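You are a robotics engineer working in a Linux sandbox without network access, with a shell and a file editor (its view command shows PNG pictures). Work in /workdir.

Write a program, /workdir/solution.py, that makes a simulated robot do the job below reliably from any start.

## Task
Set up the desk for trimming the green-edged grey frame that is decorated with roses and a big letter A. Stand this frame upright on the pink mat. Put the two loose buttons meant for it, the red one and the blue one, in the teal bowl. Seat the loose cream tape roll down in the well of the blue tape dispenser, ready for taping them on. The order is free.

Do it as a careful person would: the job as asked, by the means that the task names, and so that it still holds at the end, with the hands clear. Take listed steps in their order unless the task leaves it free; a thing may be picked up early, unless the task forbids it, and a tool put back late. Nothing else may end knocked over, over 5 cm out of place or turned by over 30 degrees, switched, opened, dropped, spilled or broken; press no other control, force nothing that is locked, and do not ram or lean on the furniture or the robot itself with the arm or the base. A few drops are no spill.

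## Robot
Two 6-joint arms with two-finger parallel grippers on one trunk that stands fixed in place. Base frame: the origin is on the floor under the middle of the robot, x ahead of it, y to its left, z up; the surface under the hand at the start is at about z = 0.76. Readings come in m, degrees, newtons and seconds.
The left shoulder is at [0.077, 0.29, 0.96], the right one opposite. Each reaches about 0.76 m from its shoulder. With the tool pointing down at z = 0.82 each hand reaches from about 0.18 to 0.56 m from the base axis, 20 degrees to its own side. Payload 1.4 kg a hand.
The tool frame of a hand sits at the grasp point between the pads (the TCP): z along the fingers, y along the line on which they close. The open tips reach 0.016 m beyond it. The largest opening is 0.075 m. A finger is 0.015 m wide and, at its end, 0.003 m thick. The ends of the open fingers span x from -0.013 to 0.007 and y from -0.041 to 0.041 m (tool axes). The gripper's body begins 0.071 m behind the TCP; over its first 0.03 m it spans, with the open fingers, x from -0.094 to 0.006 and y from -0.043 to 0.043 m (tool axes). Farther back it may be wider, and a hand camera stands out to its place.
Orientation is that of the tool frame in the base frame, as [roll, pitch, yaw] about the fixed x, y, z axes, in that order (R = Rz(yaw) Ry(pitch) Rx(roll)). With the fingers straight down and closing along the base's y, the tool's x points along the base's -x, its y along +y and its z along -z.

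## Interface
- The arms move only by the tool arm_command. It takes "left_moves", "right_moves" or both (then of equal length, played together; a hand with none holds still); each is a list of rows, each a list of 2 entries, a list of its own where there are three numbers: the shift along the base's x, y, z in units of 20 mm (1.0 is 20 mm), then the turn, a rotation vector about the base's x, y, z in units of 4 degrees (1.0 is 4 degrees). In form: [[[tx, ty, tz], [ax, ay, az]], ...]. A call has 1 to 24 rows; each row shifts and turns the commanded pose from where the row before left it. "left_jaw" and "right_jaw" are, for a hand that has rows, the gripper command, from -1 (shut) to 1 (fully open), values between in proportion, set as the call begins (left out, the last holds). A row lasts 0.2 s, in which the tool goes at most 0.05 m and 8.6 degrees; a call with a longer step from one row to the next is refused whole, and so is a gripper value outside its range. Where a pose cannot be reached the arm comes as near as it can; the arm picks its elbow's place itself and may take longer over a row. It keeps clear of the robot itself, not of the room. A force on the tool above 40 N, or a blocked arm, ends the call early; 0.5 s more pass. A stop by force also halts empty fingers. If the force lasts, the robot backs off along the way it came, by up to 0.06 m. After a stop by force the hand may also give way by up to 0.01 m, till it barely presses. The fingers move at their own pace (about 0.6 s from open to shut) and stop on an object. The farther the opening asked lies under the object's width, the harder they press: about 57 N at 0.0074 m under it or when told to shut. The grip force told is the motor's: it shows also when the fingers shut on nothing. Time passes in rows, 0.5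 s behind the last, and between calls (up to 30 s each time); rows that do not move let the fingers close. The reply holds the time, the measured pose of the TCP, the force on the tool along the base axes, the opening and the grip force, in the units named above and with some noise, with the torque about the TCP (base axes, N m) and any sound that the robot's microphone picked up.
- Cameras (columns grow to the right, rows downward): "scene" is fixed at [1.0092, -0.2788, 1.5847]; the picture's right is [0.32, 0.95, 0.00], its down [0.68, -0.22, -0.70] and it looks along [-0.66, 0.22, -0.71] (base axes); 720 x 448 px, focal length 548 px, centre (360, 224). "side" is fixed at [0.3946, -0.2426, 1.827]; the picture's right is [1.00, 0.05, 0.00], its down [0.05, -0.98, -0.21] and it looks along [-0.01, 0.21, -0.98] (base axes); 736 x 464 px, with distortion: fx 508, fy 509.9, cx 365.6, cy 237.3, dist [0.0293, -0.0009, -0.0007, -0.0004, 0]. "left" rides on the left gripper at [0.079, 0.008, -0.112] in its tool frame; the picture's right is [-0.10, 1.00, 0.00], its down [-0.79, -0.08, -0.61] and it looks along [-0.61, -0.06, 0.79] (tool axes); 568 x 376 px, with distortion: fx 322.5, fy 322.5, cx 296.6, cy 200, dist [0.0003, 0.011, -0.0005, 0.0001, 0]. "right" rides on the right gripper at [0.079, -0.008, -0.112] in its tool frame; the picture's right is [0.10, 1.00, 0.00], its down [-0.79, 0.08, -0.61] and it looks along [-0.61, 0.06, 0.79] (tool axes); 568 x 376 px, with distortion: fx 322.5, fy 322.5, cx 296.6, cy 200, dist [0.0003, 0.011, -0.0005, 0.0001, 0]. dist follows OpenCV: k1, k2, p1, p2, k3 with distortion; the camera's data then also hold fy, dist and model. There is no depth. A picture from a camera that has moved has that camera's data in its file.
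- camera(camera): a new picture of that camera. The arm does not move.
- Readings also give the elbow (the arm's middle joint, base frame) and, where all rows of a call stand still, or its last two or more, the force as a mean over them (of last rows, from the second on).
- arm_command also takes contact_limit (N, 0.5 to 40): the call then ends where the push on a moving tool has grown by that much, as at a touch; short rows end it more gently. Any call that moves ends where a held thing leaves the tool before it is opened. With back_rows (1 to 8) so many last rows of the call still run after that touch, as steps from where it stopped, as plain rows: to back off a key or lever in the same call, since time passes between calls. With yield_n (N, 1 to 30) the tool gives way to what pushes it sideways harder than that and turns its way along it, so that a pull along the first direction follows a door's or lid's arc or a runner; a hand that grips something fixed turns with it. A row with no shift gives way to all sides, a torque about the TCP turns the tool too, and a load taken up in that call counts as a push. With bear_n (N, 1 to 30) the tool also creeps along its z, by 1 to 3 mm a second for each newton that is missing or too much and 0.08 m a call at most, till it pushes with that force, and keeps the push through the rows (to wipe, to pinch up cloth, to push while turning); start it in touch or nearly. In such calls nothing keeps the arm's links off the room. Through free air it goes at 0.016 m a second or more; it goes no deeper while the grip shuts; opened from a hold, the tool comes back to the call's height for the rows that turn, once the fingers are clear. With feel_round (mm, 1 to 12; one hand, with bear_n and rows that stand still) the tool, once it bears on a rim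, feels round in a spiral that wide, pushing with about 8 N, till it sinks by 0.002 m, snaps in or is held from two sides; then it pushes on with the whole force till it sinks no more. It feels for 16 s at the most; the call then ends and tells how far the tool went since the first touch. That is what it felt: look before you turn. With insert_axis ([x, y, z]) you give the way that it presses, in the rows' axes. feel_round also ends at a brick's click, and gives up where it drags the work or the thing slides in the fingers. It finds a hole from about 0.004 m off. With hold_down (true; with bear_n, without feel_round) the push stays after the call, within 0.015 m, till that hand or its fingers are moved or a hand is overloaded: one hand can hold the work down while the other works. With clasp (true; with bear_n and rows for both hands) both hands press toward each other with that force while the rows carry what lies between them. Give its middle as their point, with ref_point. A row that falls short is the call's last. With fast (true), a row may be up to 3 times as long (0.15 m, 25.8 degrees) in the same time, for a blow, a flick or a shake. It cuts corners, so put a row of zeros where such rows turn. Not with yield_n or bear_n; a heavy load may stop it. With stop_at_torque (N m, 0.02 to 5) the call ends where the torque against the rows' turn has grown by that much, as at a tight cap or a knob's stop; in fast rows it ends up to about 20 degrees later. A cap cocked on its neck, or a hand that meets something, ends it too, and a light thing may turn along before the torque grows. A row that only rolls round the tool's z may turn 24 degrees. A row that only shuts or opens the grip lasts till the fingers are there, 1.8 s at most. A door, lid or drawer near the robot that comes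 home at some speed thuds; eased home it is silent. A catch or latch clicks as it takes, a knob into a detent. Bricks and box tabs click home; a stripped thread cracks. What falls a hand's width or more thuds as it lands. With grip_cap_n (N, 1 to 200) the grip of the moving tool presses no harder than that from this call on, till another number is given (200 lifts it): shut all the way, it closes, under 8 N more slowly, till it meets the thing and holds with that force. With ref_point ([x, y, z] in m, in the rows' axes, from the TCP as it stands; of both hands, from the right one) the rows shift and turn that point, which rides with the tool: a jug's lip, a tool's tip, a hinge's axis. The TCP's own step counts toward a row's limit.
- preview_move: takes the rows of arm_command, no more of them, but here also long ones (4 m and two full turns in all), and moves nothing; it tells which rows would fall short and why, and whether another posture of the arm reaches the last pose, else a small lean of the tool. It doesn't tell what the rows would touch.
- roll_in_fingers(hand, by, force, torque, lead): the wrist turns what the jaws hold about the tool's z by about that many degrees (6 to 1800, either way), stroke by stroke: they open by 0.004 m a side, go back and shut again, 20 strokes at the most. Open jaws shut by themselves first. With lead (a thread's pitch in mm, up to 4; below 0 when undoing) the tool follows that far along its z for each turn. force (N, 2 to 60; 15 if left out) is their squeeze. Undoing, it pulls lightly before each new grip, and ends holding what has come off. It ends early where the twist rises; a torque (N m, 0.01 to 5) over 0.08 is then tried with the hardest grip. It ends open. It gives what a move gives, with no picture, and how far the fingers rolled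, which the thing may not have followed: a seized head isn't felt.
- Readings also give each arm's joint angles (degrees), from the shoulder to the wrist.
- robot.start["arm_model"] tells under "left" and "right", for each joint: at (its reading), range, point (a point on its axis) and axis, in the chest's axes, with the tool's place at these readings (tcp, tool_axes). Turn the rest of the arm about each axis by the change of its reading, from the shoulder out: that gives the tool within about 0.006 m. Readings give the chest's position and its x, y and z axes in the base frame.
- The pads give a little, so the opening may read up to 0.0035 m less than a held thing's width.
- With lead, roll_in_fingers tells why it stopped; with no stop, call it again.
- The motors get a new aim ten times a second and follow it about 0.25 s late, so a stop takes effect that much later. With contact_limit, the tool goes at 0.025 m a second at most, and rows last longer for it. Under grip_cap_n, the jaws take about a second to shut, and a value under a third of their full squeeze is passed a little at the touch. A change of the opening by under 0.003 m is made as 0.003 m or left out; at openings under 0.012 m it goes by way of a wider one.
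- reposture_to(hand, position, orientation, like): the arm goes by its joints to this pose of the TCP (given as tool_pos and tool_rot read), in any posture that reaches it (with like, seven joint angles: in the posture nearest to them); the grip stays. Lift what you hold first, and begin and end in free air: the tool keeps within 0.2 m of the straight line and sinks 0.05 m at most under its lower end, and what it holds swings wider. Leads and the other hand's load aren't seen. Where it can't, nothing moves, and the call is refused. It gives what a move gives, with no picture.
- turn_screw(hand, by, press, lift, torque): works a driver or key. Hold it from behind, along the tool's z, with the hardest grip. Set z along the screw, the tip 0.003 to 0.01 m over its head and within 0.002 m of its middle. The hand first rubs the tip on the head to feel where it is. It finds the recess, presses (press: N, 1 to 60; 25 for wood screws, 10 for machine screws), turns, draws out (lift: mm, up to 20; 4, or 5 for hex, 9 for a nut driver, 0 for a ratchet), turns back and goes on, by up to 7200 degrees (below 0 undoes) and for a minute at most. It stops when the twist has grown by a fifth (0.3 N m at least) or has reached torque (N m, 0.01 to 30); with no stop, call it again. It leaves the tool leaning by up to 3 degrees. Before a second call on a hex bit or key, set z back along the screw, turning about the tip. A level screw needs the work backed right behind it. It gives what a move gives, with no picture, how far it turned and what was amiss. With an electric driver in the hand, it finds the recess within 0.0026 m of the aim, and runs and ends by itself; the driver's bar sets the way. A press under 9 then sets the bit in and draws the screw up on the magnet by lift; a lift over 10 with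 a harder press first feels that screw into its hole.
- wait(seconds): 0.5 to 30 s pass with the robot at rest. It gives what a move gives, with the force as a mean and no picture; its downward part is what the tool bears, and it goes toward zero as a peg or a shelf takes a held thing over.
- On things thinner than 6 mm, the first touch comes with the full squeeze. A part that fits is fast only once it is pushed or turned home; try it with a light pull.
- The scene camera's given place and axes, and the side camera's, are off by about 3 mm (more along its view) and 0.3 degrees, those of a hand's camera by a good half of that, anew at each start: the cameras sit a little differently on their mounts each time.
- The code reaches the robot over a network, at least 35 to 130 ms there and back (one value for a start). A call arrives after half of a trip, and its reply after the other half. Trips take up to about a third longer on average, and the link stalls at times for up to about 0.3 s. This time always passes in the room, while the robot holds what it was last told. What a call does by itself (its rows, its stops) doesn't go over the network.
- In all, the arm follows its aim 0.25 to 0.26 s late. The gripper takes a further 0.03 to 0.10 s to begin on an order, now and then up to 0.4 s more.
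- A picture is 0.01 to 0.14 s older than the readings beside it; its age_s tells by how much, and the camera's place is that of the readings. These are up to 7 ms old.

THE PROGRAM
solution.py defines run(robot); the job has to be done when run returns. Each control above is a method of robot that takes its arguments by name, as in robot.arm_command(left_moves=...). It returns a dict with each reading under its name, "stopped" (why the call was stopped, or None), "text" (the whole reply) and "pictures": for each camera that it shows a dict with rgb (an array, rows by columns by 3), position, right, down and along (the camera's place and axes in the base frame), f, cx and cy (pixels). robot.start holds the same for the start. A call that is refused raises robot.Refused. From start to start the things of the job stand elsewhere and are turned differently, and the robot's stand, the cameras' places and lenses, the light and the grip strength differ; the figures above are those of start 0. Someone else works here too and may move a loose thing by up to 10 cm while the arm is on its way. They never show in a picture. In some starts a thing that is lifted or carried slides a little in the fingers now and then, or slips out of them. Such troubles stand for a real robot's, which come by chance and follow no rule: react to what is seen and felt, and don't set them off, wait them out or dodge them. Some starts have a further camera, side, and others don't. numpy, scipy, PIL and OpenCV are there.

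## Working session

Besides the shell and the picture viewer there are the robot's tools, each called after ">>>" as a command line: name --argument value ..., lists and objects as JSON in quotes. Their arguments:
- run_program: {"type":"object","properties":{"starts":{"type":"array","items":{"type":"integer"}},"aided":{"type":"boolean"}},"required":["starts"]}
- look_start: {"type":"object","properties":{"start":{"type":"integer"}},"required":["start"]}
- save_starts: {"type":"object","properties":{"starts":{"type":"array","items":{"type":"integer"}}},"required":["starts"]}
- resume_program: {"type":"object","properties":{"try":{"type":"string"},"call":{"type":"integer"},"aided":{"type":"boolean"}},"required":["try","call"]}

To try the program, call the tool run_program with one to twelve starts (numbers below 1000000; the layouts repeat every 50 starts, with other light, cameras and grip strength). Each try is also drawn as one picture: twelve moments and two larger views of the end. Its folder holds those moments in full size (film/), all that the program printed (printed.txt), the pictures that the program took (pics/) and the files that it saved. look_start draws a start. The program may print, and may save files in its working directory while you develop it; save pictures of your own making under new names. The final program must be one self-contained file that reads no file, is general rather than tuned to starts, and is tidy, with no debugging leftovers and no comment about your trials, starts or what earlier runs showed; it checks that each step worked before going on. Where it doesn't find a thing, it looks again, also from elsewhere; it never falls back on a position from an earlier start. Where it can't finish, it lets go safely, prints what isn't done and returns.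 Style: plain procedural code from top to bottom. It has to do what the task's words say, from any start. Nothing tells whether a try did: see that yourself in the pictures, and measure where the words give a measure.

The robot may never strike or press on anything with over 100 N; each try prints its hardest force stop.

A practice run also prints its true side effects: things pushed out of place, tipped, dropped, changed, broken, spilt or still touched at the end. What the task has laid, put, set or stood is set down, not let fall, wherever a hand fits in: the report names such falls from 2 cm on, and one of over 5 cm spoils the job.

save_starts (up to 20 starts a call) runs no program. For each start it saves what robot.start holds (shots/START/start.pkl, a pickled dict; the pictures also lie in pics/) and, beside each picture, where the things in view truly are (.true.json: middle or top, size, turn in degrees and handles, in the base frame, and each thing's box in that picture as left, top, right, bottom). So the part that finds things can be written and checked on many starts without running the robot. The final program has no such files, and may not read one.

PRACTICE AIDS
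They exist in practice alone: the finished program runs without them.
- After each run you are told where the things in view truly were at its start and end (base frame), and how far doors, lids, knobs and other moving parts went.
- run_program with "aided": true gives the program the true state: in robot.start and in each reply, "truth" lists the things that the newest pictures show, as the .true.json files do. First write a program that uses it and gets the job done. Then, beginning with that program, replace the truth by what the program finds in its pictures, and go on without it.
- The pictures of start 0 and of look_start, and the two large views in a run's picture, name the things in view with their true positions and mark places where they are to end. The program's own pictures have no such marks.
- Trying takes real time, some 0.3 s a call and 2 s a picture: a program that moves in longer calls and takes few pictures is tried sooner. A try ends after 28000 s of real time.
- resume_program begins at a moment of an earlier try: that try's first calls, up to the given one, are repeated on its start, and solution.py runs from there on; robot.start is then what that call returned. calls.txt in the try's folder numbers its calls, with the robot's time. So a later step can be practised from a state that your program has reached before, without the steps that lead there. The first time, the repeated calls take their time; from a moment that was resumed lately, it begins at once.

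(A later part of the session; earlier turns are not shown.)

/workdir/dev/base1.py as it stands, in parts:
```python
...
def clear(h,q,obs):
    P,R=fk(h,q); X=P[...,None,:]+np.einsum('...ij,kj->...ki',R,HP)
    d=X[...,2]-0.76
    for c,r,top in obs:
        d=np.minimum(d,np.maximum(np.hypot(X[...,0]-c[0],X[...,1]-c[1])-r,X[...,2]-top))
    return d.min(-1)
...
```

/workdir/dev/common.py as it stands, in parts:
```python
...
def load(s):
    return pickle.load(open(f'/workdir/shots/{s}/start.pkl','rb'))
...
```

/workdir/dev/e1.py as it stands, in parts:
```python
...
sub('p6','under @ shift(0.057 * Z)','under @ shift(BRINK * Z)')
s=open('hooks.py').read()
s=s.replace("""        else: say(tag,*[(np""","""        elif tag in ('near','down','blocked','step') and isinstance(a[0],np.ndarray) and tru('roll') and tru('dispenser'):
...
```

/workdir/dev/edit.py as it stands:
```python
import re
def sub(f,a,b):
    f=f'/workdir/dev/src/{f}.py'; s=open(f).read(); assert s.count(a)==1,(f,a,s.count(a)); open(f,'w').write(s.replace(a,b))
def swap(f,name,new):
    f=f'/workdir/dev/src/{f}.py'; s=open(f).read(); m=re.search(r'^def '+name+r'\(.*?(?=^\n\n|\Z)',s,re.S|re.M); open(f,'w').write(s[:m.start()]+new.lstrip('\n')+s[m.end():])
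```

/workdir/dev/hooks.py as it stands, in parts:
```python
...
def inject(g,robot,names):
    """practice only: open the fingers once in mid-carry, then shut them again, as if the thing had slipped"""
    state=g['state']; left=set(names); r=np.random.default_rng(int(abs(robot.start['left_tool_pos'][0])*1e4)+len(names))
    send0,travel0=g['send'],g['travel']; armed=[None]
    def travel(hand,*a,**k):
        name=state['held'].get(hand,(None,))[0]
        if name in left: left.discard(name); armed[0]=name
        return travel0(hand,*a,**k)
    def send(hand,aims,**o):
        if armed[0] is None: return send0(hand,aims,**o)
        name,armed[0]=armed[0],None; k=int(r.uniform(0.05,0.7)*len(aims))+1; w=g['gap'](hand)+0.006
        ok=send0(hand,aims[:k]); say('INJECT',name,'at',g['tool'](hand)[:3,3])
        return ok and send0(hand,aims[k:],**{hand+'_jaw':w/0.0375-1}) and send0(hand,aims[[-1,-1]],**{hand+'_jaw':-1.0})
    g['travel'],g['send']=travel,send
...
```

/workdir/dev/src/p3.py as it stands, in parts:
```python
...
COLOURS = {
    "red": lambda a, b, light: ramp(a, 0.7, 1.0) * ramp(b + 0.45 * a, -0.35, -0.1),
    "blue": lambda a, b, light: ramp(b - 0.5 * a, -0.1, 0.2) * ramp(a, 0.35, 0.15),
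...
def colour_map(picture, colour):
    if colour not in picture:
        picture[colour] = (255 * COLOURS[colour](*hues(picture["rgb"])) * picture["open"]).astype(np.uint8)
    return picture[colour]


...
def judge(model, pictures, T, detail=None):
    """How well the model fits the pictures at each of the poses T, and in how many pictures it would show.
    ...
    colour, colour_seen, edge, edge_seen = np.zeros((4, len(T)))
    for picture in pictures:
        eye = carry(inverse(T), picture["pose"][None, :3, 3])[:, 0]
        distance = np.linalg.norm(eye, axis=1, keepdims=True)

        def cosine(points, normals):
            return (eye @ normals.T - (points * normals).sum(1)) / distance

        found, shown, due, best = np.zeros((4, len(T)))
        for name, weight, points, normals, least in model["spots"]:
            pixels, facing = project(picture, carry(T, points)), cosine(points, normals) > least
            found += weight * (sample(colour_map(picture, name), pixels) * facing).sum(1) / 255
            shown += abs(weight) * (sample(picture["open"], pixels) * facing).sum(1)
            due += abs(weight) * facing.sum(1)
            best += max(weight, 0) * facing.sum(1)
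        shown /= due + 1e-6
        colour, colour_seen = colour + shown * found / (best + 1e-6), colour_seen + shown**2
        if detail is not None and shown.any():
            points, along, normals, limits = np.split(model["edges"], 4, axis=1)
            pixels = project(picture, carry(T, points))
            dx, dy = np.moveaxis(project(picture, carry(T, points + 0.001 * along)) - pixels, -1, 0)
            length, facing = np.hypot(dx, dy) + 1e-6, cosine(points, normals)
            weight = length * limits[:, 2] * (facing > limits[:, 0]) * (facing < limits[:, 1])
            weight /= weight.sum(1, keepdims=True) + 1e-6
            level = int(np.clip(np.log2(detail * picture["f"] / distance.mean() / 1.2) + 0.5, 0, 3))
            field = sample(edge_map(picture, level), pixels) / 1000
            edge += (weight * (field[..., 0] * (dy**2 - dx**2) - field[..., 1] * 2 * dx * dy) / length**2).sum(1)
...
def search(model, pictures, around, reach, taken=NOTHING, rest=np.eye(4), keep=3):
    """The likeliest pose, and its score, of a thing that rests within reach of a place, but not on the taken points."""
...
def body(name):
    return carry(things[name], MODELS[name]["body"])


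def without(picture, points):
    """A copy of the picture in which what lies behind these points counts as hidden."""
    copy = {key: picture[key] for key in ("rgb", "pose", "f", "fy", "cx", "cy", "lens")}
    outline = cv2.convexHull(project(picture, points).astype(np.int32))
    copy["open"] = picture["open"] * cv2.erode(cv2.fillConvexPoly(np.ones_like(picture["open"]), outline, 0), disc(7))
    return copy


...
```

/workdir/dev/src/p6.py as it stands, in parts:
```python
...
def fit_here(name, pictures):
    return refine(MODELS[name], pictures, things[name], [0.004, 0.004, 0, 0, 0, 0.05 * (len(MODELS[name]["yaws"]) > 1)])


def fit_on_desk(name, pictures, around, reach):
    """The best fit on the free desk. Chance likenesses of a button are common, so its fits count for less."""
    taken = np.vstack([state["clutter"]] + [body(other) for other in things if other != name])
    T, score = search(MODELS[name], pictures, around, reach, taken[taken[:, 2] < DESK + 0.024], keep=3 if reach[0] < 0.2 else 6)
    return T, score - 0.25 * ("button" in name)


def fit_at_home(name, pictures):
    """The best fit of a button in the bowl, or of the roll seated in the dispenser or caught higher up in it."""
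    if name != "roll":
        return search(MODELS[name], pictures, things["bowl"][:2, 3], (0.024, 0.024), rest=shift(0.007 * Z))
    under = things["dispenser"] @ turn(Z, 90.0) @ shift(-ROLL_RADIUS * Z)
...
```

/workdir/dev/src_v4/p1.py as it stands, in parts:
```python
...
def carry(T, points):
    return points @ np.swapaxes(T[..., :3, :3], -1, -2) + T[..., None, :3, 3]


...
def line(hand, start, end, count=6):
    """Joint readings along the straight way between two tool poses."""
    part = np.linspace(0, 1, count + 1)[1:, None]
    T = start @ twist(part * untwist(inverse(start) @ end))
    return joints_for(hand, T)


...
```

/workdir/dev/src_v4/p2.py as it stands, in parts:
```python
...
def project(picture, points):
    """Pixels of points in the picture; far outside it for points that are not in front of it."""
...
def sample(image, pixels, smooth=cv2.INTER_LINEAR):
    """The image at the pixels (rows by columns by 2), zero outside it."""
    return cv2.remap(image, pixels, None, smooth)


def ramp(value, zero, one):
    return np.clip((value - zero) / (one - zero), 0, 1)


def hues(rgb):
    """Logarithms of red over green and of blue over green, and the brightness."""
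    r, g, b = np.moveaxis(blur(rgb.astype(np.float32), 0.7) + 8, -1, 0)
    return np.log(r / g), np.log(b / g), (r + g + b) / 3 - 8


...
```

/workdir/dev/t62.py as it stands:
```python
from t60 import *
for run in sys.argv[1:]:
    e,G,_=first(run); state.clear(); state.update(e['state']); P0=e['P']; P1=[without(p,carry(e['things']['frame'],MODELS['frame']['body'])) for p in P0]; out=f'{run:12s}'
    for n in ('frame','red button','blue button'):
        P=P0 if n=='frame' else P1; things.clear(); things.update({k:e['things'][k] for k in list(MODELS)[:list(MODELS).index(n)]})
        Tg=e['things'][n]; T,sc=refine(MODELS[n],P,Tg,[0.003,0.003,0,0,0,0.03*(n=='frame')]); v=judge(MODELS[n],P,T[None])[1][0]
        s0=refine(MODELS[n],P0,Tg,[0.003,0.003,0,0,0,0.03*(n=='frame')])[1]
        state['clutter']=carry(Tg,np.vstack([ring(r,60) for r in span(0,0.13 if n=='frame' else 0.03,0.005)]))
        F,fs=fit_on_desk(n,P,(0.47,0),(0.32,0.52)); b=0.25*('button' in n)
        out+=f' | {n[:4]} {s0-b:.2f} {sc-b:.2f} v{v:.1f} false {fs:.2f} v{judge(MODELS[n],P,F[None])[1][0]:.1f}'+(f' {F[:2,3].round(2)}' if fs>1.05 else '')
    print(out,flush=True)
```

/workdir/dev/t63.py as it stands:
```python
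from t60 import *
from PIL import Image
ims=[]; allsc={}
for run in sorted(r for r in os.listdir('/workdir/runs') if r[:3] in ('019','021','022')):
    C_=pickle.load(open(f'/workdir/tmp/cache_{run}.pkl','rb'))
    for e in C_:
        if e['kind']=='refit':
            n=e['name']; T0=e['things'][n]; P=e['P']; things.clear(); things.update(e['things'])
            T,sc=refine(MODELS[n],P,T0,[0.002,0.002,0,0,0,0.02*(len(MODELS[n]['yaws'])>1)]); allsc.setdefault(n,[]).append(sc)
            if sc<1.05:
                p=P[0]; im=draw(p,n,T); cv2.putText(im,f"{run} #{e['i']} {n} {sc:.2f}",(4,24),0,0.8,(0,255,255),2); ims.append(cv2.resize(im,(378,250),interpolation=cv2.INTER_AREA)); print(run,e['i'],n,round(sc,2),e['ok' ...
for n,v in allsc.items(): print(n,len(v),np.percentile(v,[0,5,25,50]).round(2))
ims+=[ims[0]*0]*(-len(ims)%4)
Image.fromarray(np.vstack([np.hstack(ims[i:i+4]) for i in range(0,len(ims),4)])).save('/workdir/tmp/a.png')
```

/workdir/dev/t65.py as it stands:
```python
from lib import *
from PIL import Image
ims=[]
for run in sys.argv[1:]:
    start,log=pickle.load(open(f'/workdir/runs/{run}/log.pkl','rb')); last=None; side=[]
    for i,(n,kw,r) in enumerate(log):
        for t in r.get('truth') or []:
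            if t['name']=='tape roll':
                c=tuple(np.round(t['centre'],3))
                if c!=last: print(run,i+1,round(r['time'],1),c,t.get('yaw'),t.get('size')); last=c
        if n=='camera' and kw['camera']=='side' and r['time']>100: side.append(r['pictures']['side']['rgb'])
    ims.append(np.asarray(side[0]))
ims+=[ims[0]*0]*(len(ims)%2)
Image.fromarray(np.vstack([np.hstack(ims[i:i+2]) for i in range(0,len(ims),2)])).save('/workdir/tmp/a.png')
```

View /workdir/tmp/a.png

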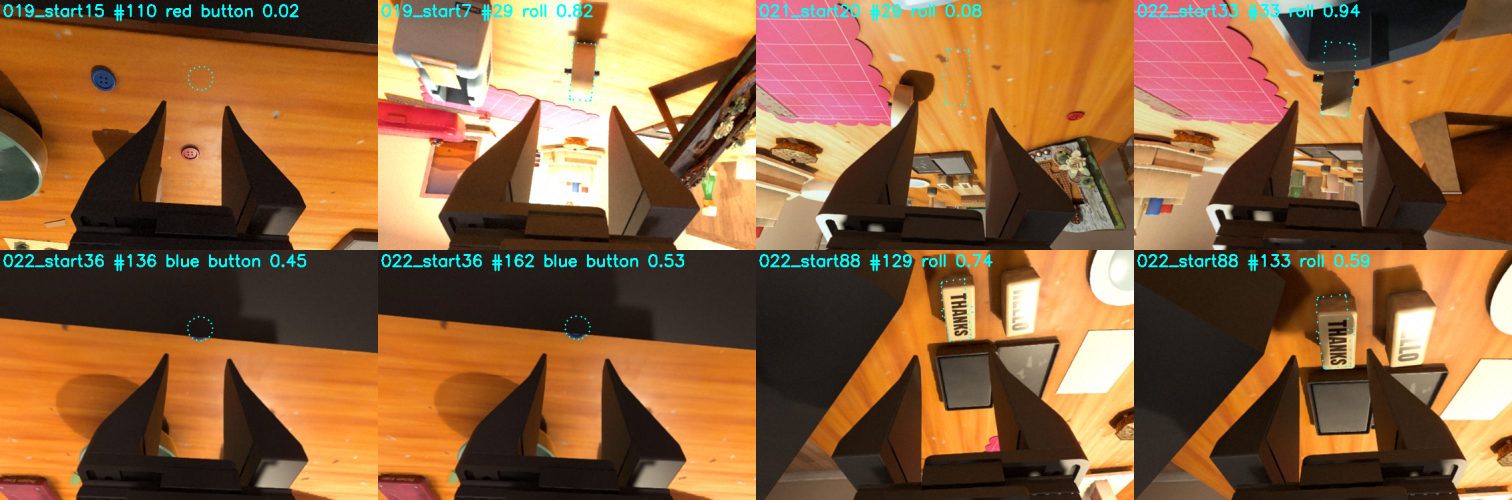

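```bash
cd /workdir/dev; sed -i "s/r\['time'\]>100/i>45/; s/round(r\['time'\],1),c/[float(x) for x in c]/" t65.py; python3 t65.py 023_start51 023_start53 023_start54 023_start56;  grep -B4 -A3 -h -E 'left the|leaves' ../runs/009_start4/say.txt ../runs/018_start38/say.txt | cut -c1-260
```

```text
023_start51 1 [0.414, 0.086, 0.785] -14.0 [0.033, 0.051, 0.051]
023_start51 37 [0.413, 0.086, 0.786] -14.0 [0.033, 0.051, 0.051]
023_start51 38 [0.411, 0.085, 0.833] -14.0 [0.033, 0.051, 0.051]
023_start51 39 [0.417, 0.073, 0.842] -22.0 [0.033, 0.051, 0.051]
023_start51 40 [0.365, 0.093, 0.744] -94.0 [0.033, 0.051, 0.051]
023_start53 1 [0.444, 0.123, 0.785] 152.0 [0.033, 0.051, 0.051]
023_start53 38 [0.446, 0.123, 0.786] 151.0 [0.033, 0.051, 0.051]
023_start53 39 [0.443, 0.12, 0.83] 151.0 [0.033, 0.051, 0.051]
023_start53 40 [0.449, 0.107, 0.844] 144.0 [0.033, 0.051, 0.051]
023_start53 41 [0.395, 0.147, 0.744] 20.0 [0.033, 0.051, 0.051]
023_start54 1 [0.434, 0.071, 0.785] 157.0 [0.033, 0.051, 0.051]
023_start54 25 [0.365, 0.124, 0.786] 74.0 [0.033, 0.051, 0.051]
023_start54 43 [0.365, 0.123, 0.786] 74.0 [0.033, 0.051, 0.051]
023_start54 44 [0.364, 0.123, 0.835] 74.0 [0.033, 0.051, 0.051]
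023_start54 45 [0.486, -0.033, 0.865] 88.0 [0.033, 0.051, 0.051]
023_start54 46 [0.396, 0.075, 0.762] 60.0 [0.033, 0.051, 0.051]
023_start54 47 [0.396, 0.075, 0.744] 146.0 [0.033, 0.051, 0.051]
023_start56 1 [0.49, 0.114, 0.785] 159.0 [0.033, 0.051, 0.051]
023_start56 37 [0.491, 0.115, 0.786] 160.0 [0.033, 0.051, 0.051]
023_start56 38 [0.488, 0.112, 0.832] 160.0 [0.033, 0.051, 0.051]
023_start56 39 [0.492, 0.063, 0.88] 131.0 [0.033, 0.051, 0.051]
023_start56 40 [0.445, 0.113, 0.744] -139.0 [0.033, 0.051, 0.051]
  #260 t=449.4 l n=4  [0.3684, 0.0678, 0.7865] F [0.5, 0.0, -2.0] gap 0.0403 0.0  
  #261 t=451.9 l n=10 {'contact_limit': 7} [0.3683, 0.0663, 0.7808] F [0.1, -0.4, 0.8] gap 0.0403 0.0 stopped in row 10 (left hand): the force on the tool changed by as much as was asked; the commanded pose now lies on the row's line, as far along as the tool 
  #262 t=453.1 l n=2 {'grip_cap_n': 200, 'left_jaw': -1.0} [0.3683, 0.0663, 0.7808] F [0.0, 0.4, 0.4] gap 0.0202 52.2  
took red button left
  #263 t=454.6 l n=8  [0.3688, 0.0674, 0.7918] F [1.0, -0.2, -0.1] gap 0.0 38.1 stopped in row 3 (left hand): the held thing left the tool; the commanded pose is now the measured one 
setback
  #264 t=455.9 l n=2 {'left_jaw': 0.06666666666666665} [0.3686, 0.0672, 0.7918] F [0.9, 0.0, -1.3] gap 0.04 0.0  
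  #265 t=458.5 l n=10  [0.3588, 0.065, 0.8441] F [0.9, 0.7, -2.1] gap 0.04 0.1  
--
refit frame [348.2 138.5 829. ] yaw -88 err [-1.8 -3.5  0. ] 0.4 [1.31 1.31] False
  #161 t=231.8 r n=2 {'grip_cap_n': 200, 'right_jaw': -1.0} [0.3821, 0.1041, 0.8947] F [-0.1, -1.5, -0.5] gap 0.0213 57.9  
took frame right
  #162 t=233.8 r n=7  [0.3834, 0.1006, 0.9114] F [-0.7, 0.7, -4.2] gap 0.0213 57.1  
  #163 t=236.1 r n=14  [0.4392, 0.1162, 0.9443] F [1.7, 0.1, 0.4] gap 0.0 43.1 stopped in row 4 (right hand): the held thing left the tool; the commanded pose is now the measured one 
TRAVEL FAILED ('right', array([26.812, 66.561, 40.107,  9.158, 52.755, 28.898]), 0.13)
  #164 t=239.7 r n=12  [0.6053, 0.1062, 0.9325] F [-8.1, -3.5, -0.7] gap 0.0 44.0  
setback
```

View /workdir/tmp/a.png

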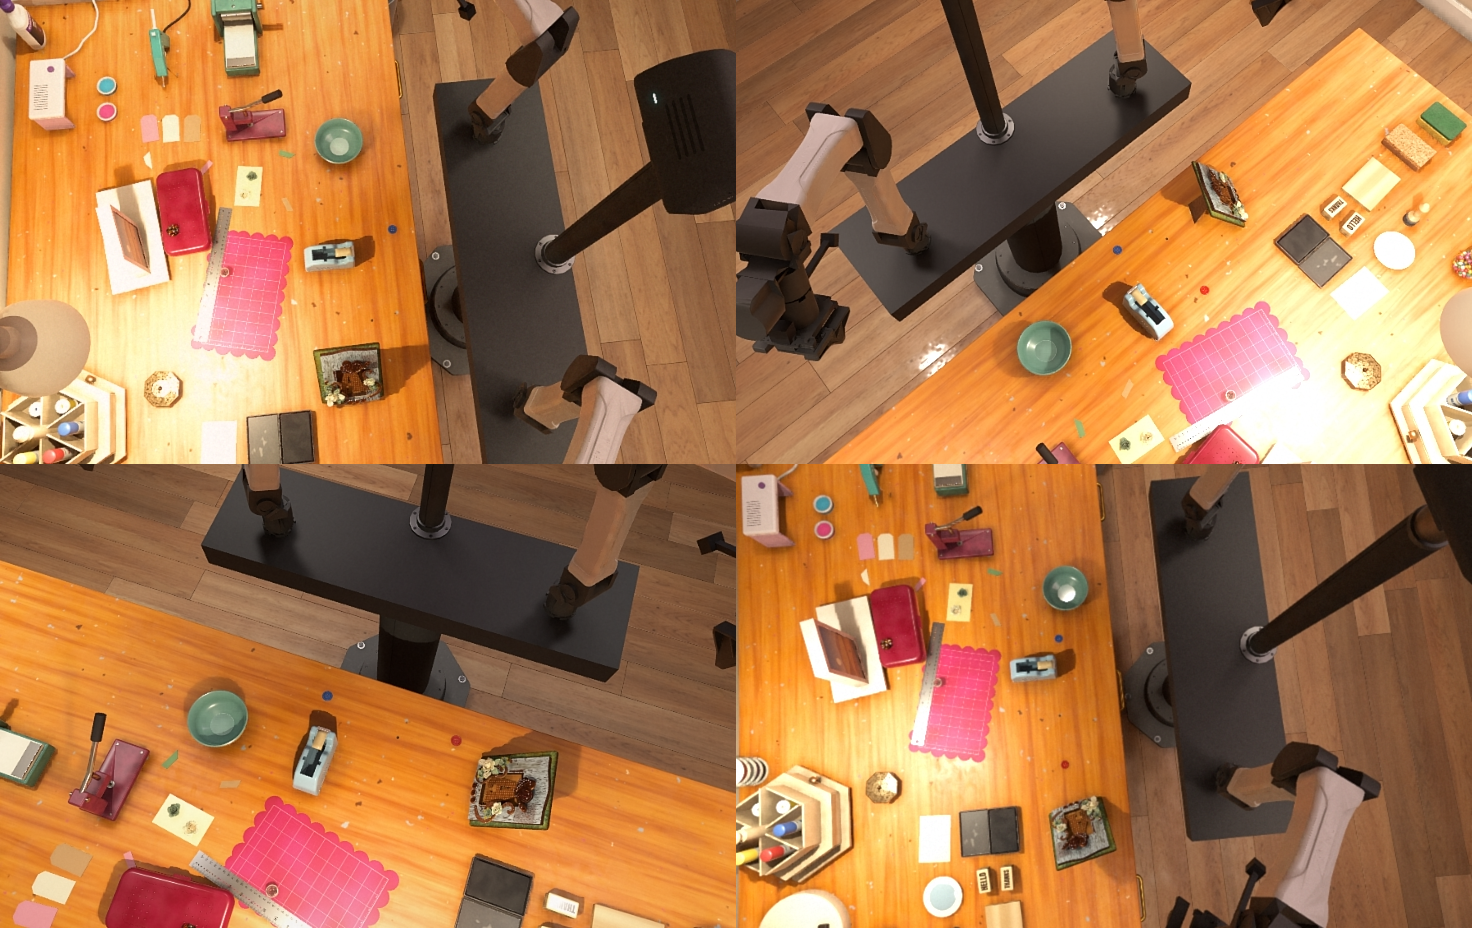

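```bash
cd /workdir/dev; python3 - <<'EOF'
from edit import *
sub('p3','''        found, shown, due, best = np.zeros((4, len(T)))
''','''        found, shown, due = np.zeros((3, 2, len(T)))
''')
sub('p3','''            found += weight * (sample(colour_map(picture, name), pixels) * facing).sum(1) / 255
            shown += abs(weight) * (sample(picture["open"], pixels) * facing).sum(1)
            due += abs(weight) * facing.sum(1)
            best += max(weight, 0) * facing.sum(1)
        shown /= due + 1e-6
        colour, colour_seen = colour + shown * found / (best + 1e-6), colour_seen + shown**2
        if detail is not None and shown.any():
''','''            found[int(weight < 0)] += weight * (sample(colour_map(picture, name), pixels) * facing).sum(1) / 255
            shown[int(weight < 0)] += abs(weight) * (sample(picture["open"], pixels) * facing).sum(1)
            due[int(weight < 0)] += abs(weight) * facing.sum(1)
        pro = shown[0] / (due[0] + 1e-6)
        contra = (shown[1] + 1e-6 * pro) / (due[1] + 1e-6)
        colour, colour_seen = colour + (found[0] * contra + found[1] * pro) / (due[0] + 1e-6), colour_seen + pro * contra
        if detail is not None and pro.any():
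''')
EOF
export OMP_NUM_THREADS=1 OPENBLAS_NUM_THREADS=1; sed -i 's/^    g={}; exec(compile(open(f.\/workdir\/runs\/{run}\/source.py.).read(),.src.,.exec.),g); out=\[\]; R=Replay(run)/&/' cache.py; cat > t66.py <<'EOF'
# last survey of cached runs: scores of put-away things and of the best false fits on the desk
from t60 import *
for run in sys.argv[1:]:
    C_=pickle.load(open(f'/workdir/tmp/cache_{run}.pkl','rb')); e=[x for x in C_ if x['kind']=='survey'][-1]; state.clear(); state.update(e['state']); things.clear(); things.update(e['things'])
    P0=e['P']; P=[without(p,body('frame')) for p in P0]; out=f"{run:12s} frame {fit_here('frame',P0)[1]:.2f} disp {fit_here('dispenser',P)[1]:.2f}"
    for n in ('roll','red button','blue button'):
        F,fs=fit_on_desk(n,P,(0.53,0.0),(0.36,0.52)); out+=f" | {n[:4]} {fit_at_home(n,P)[1]:.2f} false {fs:.2f} v{judge(MODELS[n],P,F[None])[1][0]:.1f}"+(f' {F[:2,3].round(2)}' if fs>0.95 else '')
    print(out,flush=True)
EOF
ls ../runs | grep -E '^0(19|21|22)_' | xargs -P2 -n17 python3 t66.py | sort; python3 t63.py
```

```text
019_start10  frame 1.42 disp 1.31 | roll 1.68 false 0.73 v3.4 | red  1.07 false 1.38 v0.7 [0.62 0.06] | blue 1.99 false 0.55 v3.0
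019_start13  frame 1.44 disp 1.41 | roll 1.63 false 0.87 v2.1 | red  1.03 false 0.97 v2.8 [0.58 0.13] | blue 1.92 false 0.64 v2.0
019_start14  frame 1.55 disp 1.46 | roll 1.70 false 0.69 v1.5 | red  1.01 false 1.39 v1.3 [ 0.63 -0.  ] | blue 1.86 false 0.53 v3.0
019_start15  frame 1.43 disp 1.52 | roll 1.75 false 0.89 v2.0 | red  0.96 false 1.28 v1.8 [0.54 0.08] | blue 1.87 false 0.61 v3.0
019_start2   frame 1.36 disp 1.37 | roll 1.61 false 0.62 v3.8 | red  1.05 false 1.47 v1.0 [0.59 0.12] | blue 1.96 false 0.69 v3.0
019_start23  frame 1.61 disp 0.97 | roll 1.52 false 0.80 v3.1 | red  1.73 false 1.23 v1.5 [0.64 0.19] | blue 1.07 false 0.50 v4.7
019_start3   frame 1.29 disp 1.23 | roll 1.46 false 0.70 v2.1 | red  0.92 false 1.26 v1.0 [0.63 0.1 ] | blue 1.76 false 0.57 v4.0
019_start4   frame 1.50 disp 1.22 | roll 1.48 false 0.76 v1.0 | red  1.02 false 1.12 v1.8 [0.62 0.06] | blue 1.91 false 0.70 v3.0
019_start7   frame 1.20 disp 1.39 | roll 1.57 false 0.71 v2.9 | red  0.78 false 0.82 v3.0 | blue 1.65 false 0.82 v3.0
019_start9   frame 1.39 disp 1.42 | roll 1.65 false 0.83 v2.6 | red  0.87 false 1.08 v1.9 [ 0.62 -0.  ] | blue 1.62 false 0.53 v4.0
021_start18  frame 1.30 disp 1.51 | roll 1.62 false 0.72 v1.8 | red  1.07 false 1.22 v1.2 [0.57 0.02] | blue 1.96 false 0.64 v4.0
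021_start19  frame 1.33 disp 1.36 | roll 1.56 false 0.87 v2.7 | red  0.95 false 1.30 v1.5 [0.57 0.1 ] | blue 1.69 false 0.69 v4.0
021_start20  frame 1.42 disp 1.38 | roll 1.77 false 0.86 v2.0 | red  1.09 false 1.22 v1.5 [0.58 0.01] | blue 1.87 false 0.68 v5.3
021_start21  frame 1.31 disp 1.45 | roll 1.72 false 0.90 v2.1 | red  0.94 false 1.34 v0.8 [ 0.55 -0.09] | blue 1.86 false 0.73 v2.7
021_start22  frame 1.47 disp 1.48 | roll 1.63 false 0.71 v2.0 | red  1.08 false 1.49 v0.9 [0.63 0.03] | blue 1.82 false 0.61 v3.0
021_start24  frame 1.38 disp 1.32 | roll 1.54 false 0.74 v1.6 | red  1.07 false 1.07 v1.8 [0.63 0.1 ] | blue 1.99 false 0.64 v3.0
021_start25  frame 1.44 disp 1.51 | roll 1.67 false 0.72 v1.9 | red  0.90 false 0.95 v2.8 | blue 1.86 false 0.62 v4.5
021_start26  frame 1.39 disp 1.46 | roll 1.64 false 0.98 v1.1 [0.54 0.52] | red  0.84 false 1.19 v1.5 [0.58 0.05] | blue 1.56 false 0.60 v5.0
021_start27  frame 1.20 disp 1.45 | roll 1.60 false 0.69 v3.0 | red  0.83 false 1.07 v2.1 [0.57 0.1 ] | blue 1.71 false 0.75 v3.0
021_start28  frame 1.31 disp 1.36 | roll 1.67 false 0.73 v1.6 | red  0.95 false 1.29 v1.4 [ 0.63 -0.  ] | blue 1.83 false 0.45 v1.0
021_start29  frame 1.42 disp 1.48 | roll 1.65 false 0.74 v3.4 | red  1.12 false 0.84 v3.4 | blue 2.04 false 0.60 v5.0
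021_start31  frame 1.34 disp 1.36 | roll 1.58 false 0.78 v1.0 | red  1.05 false 1.31 v0.9 [0.63 0.05] | blue 1.96 false 0.56 v5.5
022_start32  frame 1.58 disp 1.41 | roll 1.62 false 0.69 v3.0 | red  0.83 false 1.23 v1.7 [0.63 0.04] | blue 1.69 false 0.62 v4.0
022_start33  frame 1.43 disp 1.40 | roll 1.61 false 0.68 v4.0 | red  0.88 false 1.29 v1.5 [0.63 0.12] | blue 1.43 false 0.81 v1.0
022_start34  frame 1.34 disp 1.48 | roll 1.76 false 0.68 v1.7 | red  0.91 false 1.21 v1.1 [0.58 0.05] | blue 1.71 false 0.76 v2.3
022_start35  frame 1.31 disp 1.38 | roll 1.70 false 0.93 v1.7 | red  0.99 false 1.16 v1.7 [ 0.57 -0.03] | blue 1.85 false 0.50 v4.0
022_start36  frame 1.36 disp 1.54 | roll 1.73 false 0.91 v2.1 | red  0.92 false 0.77 v6.0 | blue 1.83 false 0.74 v3.0
022_start39  frame 1.19 disp 1.33 | roll 1.43 false 0.98 v2.0 [0.18 0.3 ] | red  0.85 false 1.20 v2.0 [0.64 0.04] | blue 1.53 false 0.79 v5.0
022_start58  frame 1.60 disp 1.23 | roll 1.61 false 0.84 v2.9 | red  0.84 false 1.45 v0.3 [0.63 0.08] | blue 1.72 false 0.51 v2.0
022_start61  frame 1.62 disp 1.17 | roll 1.55 false 0.82 v2.7 | red  0.87 false 1.05 v2.5 [0.56 0.2 ] | blue 1.56 false 0.30 v5.0
022_start67  frame 1.63 disp 1.29 | roll 1.60 false 0.99 v2.0 [0.22 0.4 ] | red  0.99 false 1.33 v0.9 [0.61 0.04] | blue 1.80 false 0.48 v3.8
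022_start73  frame 1.55 disp 1.12 | roll 1.48 false 0.98 v3.1 [0.29 0.47] | red  1.81 false 1.57 v0.6 [0.64 0.2 ] | blue 1.07 false 0.47 v4.9
022_start80  frame 1.47 disp 1.33 | roll 1.62 false 0.80 v2.1 | red  0.87 false 1.22 v1.4 [0.62 0.01] | blue 1.58 false 0.55 v4.5
022_start88  frame 1.23 disp 1.29 | roll 1.59 false 1.10 v1.0 [0.2  0.51] | red  0.94 false 1.46 v0.7 [0.54 0.13] | blue 1.83 false 0.49 v4.1
019_start15 110 red button 0.02 False
019_start7 29 roll 0.82 False
021_start20 29 roll 0.08 False
022_start33 33 roll 0.94 True
022_start36 136 blue button 0.45 False
022_start36 162 blue button 0.53 False
022_start88 129 roll 0.74 True
022_start88 133 roll 0.57 True
roll 80 [0.08 0.93 1.29 1.41]
dispenser 37 [1.14 1.18 1.31 1.36]
frame 108 [1.08 1.17 1.34 1.44]
red button 77 [0.02 1.16 1.66 1.84]
bowl 68 [1.55 1.71 1.87 1.93]
blue button 75 [0.45 1.59 2.03 2.1 ]
```

```bash
cd /workdir/dev; cat > t67.py <<'EOF'
from t60 import *
R=[];Mt=[]
for run in sorted(r for r in os.listdir('/workdir/runs') if r[:3] in ('019','021','022')):
    C_=pickle.load(open(f'/workdir/tmp/cache_{run}.pkl','rb')); S=[x for x in C_ if x['kind']=='survey']
    sets=[(S[0]['P'],S[0]['things'])]+[(e['P'][:1],e['things']) for e in C_ if e['kind']=='refit' and e['name']=='red button' and e['ok']]
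    for P,th in sets:
        for p in P:
            p=without(p,carry(th['frame'],MODELS['frame']['body'])); u=project(p,carry(th['red button'],MODELS['red button']['spots'][0][2]))[None]
            if sample(p['open'],u).min()>0: R.append(np.median([sample(h,u)[0] for h in hues(p['rgb'])],1))
    e=S[-1]; pts=PLAN[e['state']['mat']>0.01]
    for p in e['P']:
        p=without(p,carry(e['things']['frame'],MODELS['frame']['body'])); u=project(p,pts)[None]; h=np.array([sample(x,u)[0] for x in hues(p['rgb'])]).T
        k=(sample(p['open'],u)[0]>0)&(COLOURS['red'](*h.T)>0.5); Mt.append(h[k][::20])
R=np.array(R); Mt=np.vstack(Mt); np.savez('/workdir/tmp/red.npz',R=R,M=Mt)
print(len(R),np.percentile(R,[1,5,50,95,99],0).T.round(2)); print(len(Mt),np.percentile(Mt,[1,5,50,95,99],0).T.round(2))
im=np.full((500,1000,3),255,np.uint8)
for D,c in ((Mt,(200,120,255)),(R,(0,0,200))):
    for a,b,l in D: cv2.circle(im,(int(a*200),int(300-b*300)),1,c,-1); cv2.circle(im,(500+int(l*2),int(300-b*300)),1,c,-1)
cv2.line(im,(0,300),(1000,300),(0,0,0)); cv2.line(im,(0,240),(1000,240),(0,160,0)); cv2.imwrite('/workdir/tmp/a.png',im)
EOF
python3 t67.py
```

```text
294 [[  0.18   0.66   1.21   1.51   1.6 ]
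 [ -0.82  -0.72  -0.37  -0.17  -0.07]
 [ 22.11  31.91  81.29 137.63 204.46]]
5480 [[  0.86   0.88   1.1    1.41   1.49]
 [  0.08   0.15   0.3    0.43   0.47]
 [ 31.43  38.54 132.39 160.1  165.36]]
```

View /workdir/tmp/a.png

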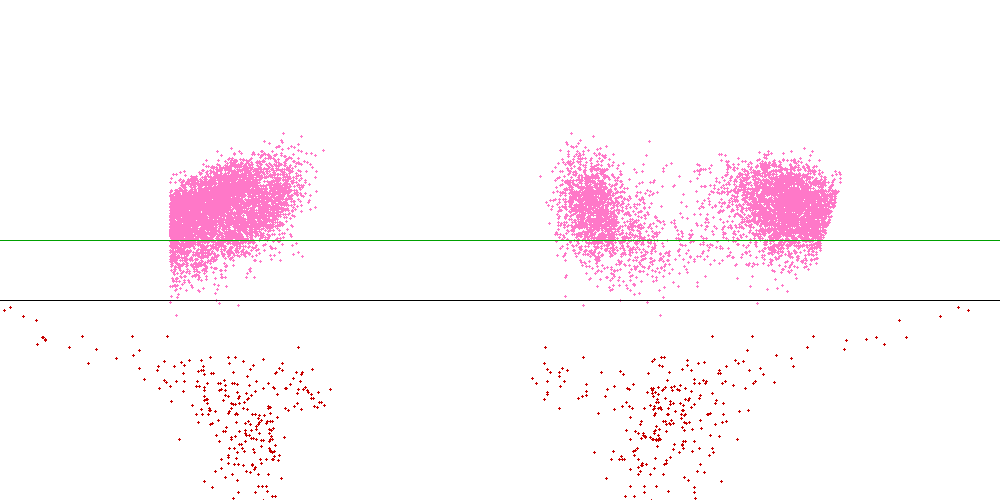

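```bash
cd /workdir/dev; python3 - <<'EOF'
from edit import *
sub('p3','ramp(b + 0.45 * a, -0.35, -0.1),','ramp(b + 0.45 * a, -0.35, -0.1) * ramp(b, 0.1, -0.02),')
swap('p6','fit_on_desk','''
def fit_on_desk(name, pictures, around, reach):
    """The best fit on the free desk.

    Chance likenesses are common for a button, and where few of the pictures see the place, so such fits count for less.
    """
    taken = np.vstack([state["clutter"]] + [body(other) for other in things if other != name])
    T, score = search(MODELS[name], pictures, around, reach, taken[taken[:, 2] < DESK + 0.024], keep=3 if reach[0] < 0.2 else 6)
    views = judge(MODELS[name], pictures, T[None])[1][0]
    return T, score - 0.25 * ("button" in name) - 0.6 * ramp(views / len(pictures), 0.3, 0)
''')
EOF
export OMP_NUM_THREADS=1 OPENBLAS_NUM_THREADS=1; ls ../runs | grep -E '^0(19|21|22)_' | xargs -P2 -n17 python3 t66.py | sort | sed -E 's/frame.*disp [0-9.]+//' > ../tmp/o.txt; awk '{r=($6>r?$6:r)} END{print "roll false max",r}' ../tmp/o.txt; sed -E 's/ \[[^]]*\]//g' ../tmp/o.txt | awk '{printf "%s %s/%s/%s; ", substr($1,10), $6,$12,$18}'; ls ../runs | grep -E '^0(19|21|22)_' | xargs -P2 -n17 python3 t62.py | sort | awk '{printf "%s %s/%s/%s; ", substr($1,10), $5,$13,$21}'
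```

```text
roll false max 0.98
10 0.73/0.31/0.55; 13 0.79/0.54/0.54; 14 0.46/0.46/0.53; 15 0.79/0.61/0.61; 2 0.62/0.42/0.69; 23 0.80/0.35/0.50; 3 0.62/0.57/0.57; 4 0.41/0.70/0.70; 7 0.71/0.82/0.82; 9 0.83/0.53/0.53; 18 0.57/0.64/0.64; 19 0.87/0.69/0.69; 20 0.76/0.68/0.68; 21 0.83/0.73/0.73; 22 0.62/0.43/0.61; 24 0.54/0.64/0.64; 25 0.60/0.62/0.62; 26 0.65/0.58/0.60; 27 0.69/0.75/0.75; 28 0.54/0.39/0.10; 29 0.74/0.60/0.60; 31 0.43/0.56/0.56; 32 0.69/0.62/0.62; 33 0.68/0.46/0.46; 34 0.50/0.73/0.73; 35 0.76/0.50/0.50; 36 0.83/0.72/0.74; 39 0.89/0.78/0.79; 58 0.84/0.41/0.41; 61 0.82/0.30/0.30; 67 0.89/0.22/0.48; 73 0.98/0.48/0.47; 80 0.74/0.55/0.55; 88 0.75/0.35/0.49; 10 1.62/1.43/1.78; 13 1.70/1.54/1.65; 14 1.62/1.56/1.89; 15 1.69/1.49/1.83; 2 1.64/1.37/1.71; 23 1.57/1.54/1.75; 3 1.62/1.30/1.77; 4 1.68/1.48/1.72; 7 1.51/1.58/1.82; 9 1.72/1.50/1.81; 18 1.54/1.47/1.79; 19 1.47/1.43/1.77; 20 1.62/1.52/1.80; 21 1.66/1.51/1.64; 22 1.62/1.50/1.90; 24 1.67/1.54/1.67; 25 1.55/1.58/1.74; 26 1.70/1.31/1.79; 27 1.46/1.61/1.80; 28 1.68/1.46/1.69; 29 1.57/1.53/1.78; 31 1.64/1.34/1.68; 32 1.66/1.48/1.80; 33 1.46/1.65/1.84; 34 1.69/1.60/1.83; 35 1.67/1.43/1.71; 36 1.63/1.54/1.47; 39 1.67/1.44/1.76; 58 1.65/1.50/1.79; 61 1.59/1.59/1.60; 67 1.67/1.61/1.71; 73 1.60/1.67/1.75; 80 1.58/1.44/1.75; 88 1.63/1.44/1.84; 
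```

```bash
cd /workdir/dev; python3 - <<'EOF'
s=open('hooks.py').read()
s=s.replace('''    def travel(hand,*a,**k):
        name=state['held'].get(hand,(None,))[0]
        if name in left: left.discard(name); armed[0]=name
''','''    slide0=g['slide']
    def slide(hand,*a,**k):
        name=state['held'].get(hand,(None,))[0]
        if f'lift {name}' in left: left.discard(f'lift {name}'); armed[0]=name
        return slide0(hand,*a,**k)
    g['slide']=slide
    def travel(hand,*a,**k):
        name=state['held'].get(hand,(None,))[0]
        if name in left: left.discard(name); armed[0]=name
''').replace("w=g['gap'](hand)+0.006","w=g['gap'](hand)+(0.03 if name=='frame' else 0.006)").replace("r.uniform(0.05,0.7)","r.uniform(0.05,0.45)").replace("int(abs(robot.start['left_tool_pos'][0])*1e4)+len(names)","int(np.asarray(robot.start['pictures']['scene']['rgb']).sum())")
open('hooks.py','w').write(s)
EOF
echo "lift roll,red button,lift blue button,frame" > inject.txt
```

```text
(no output)
```

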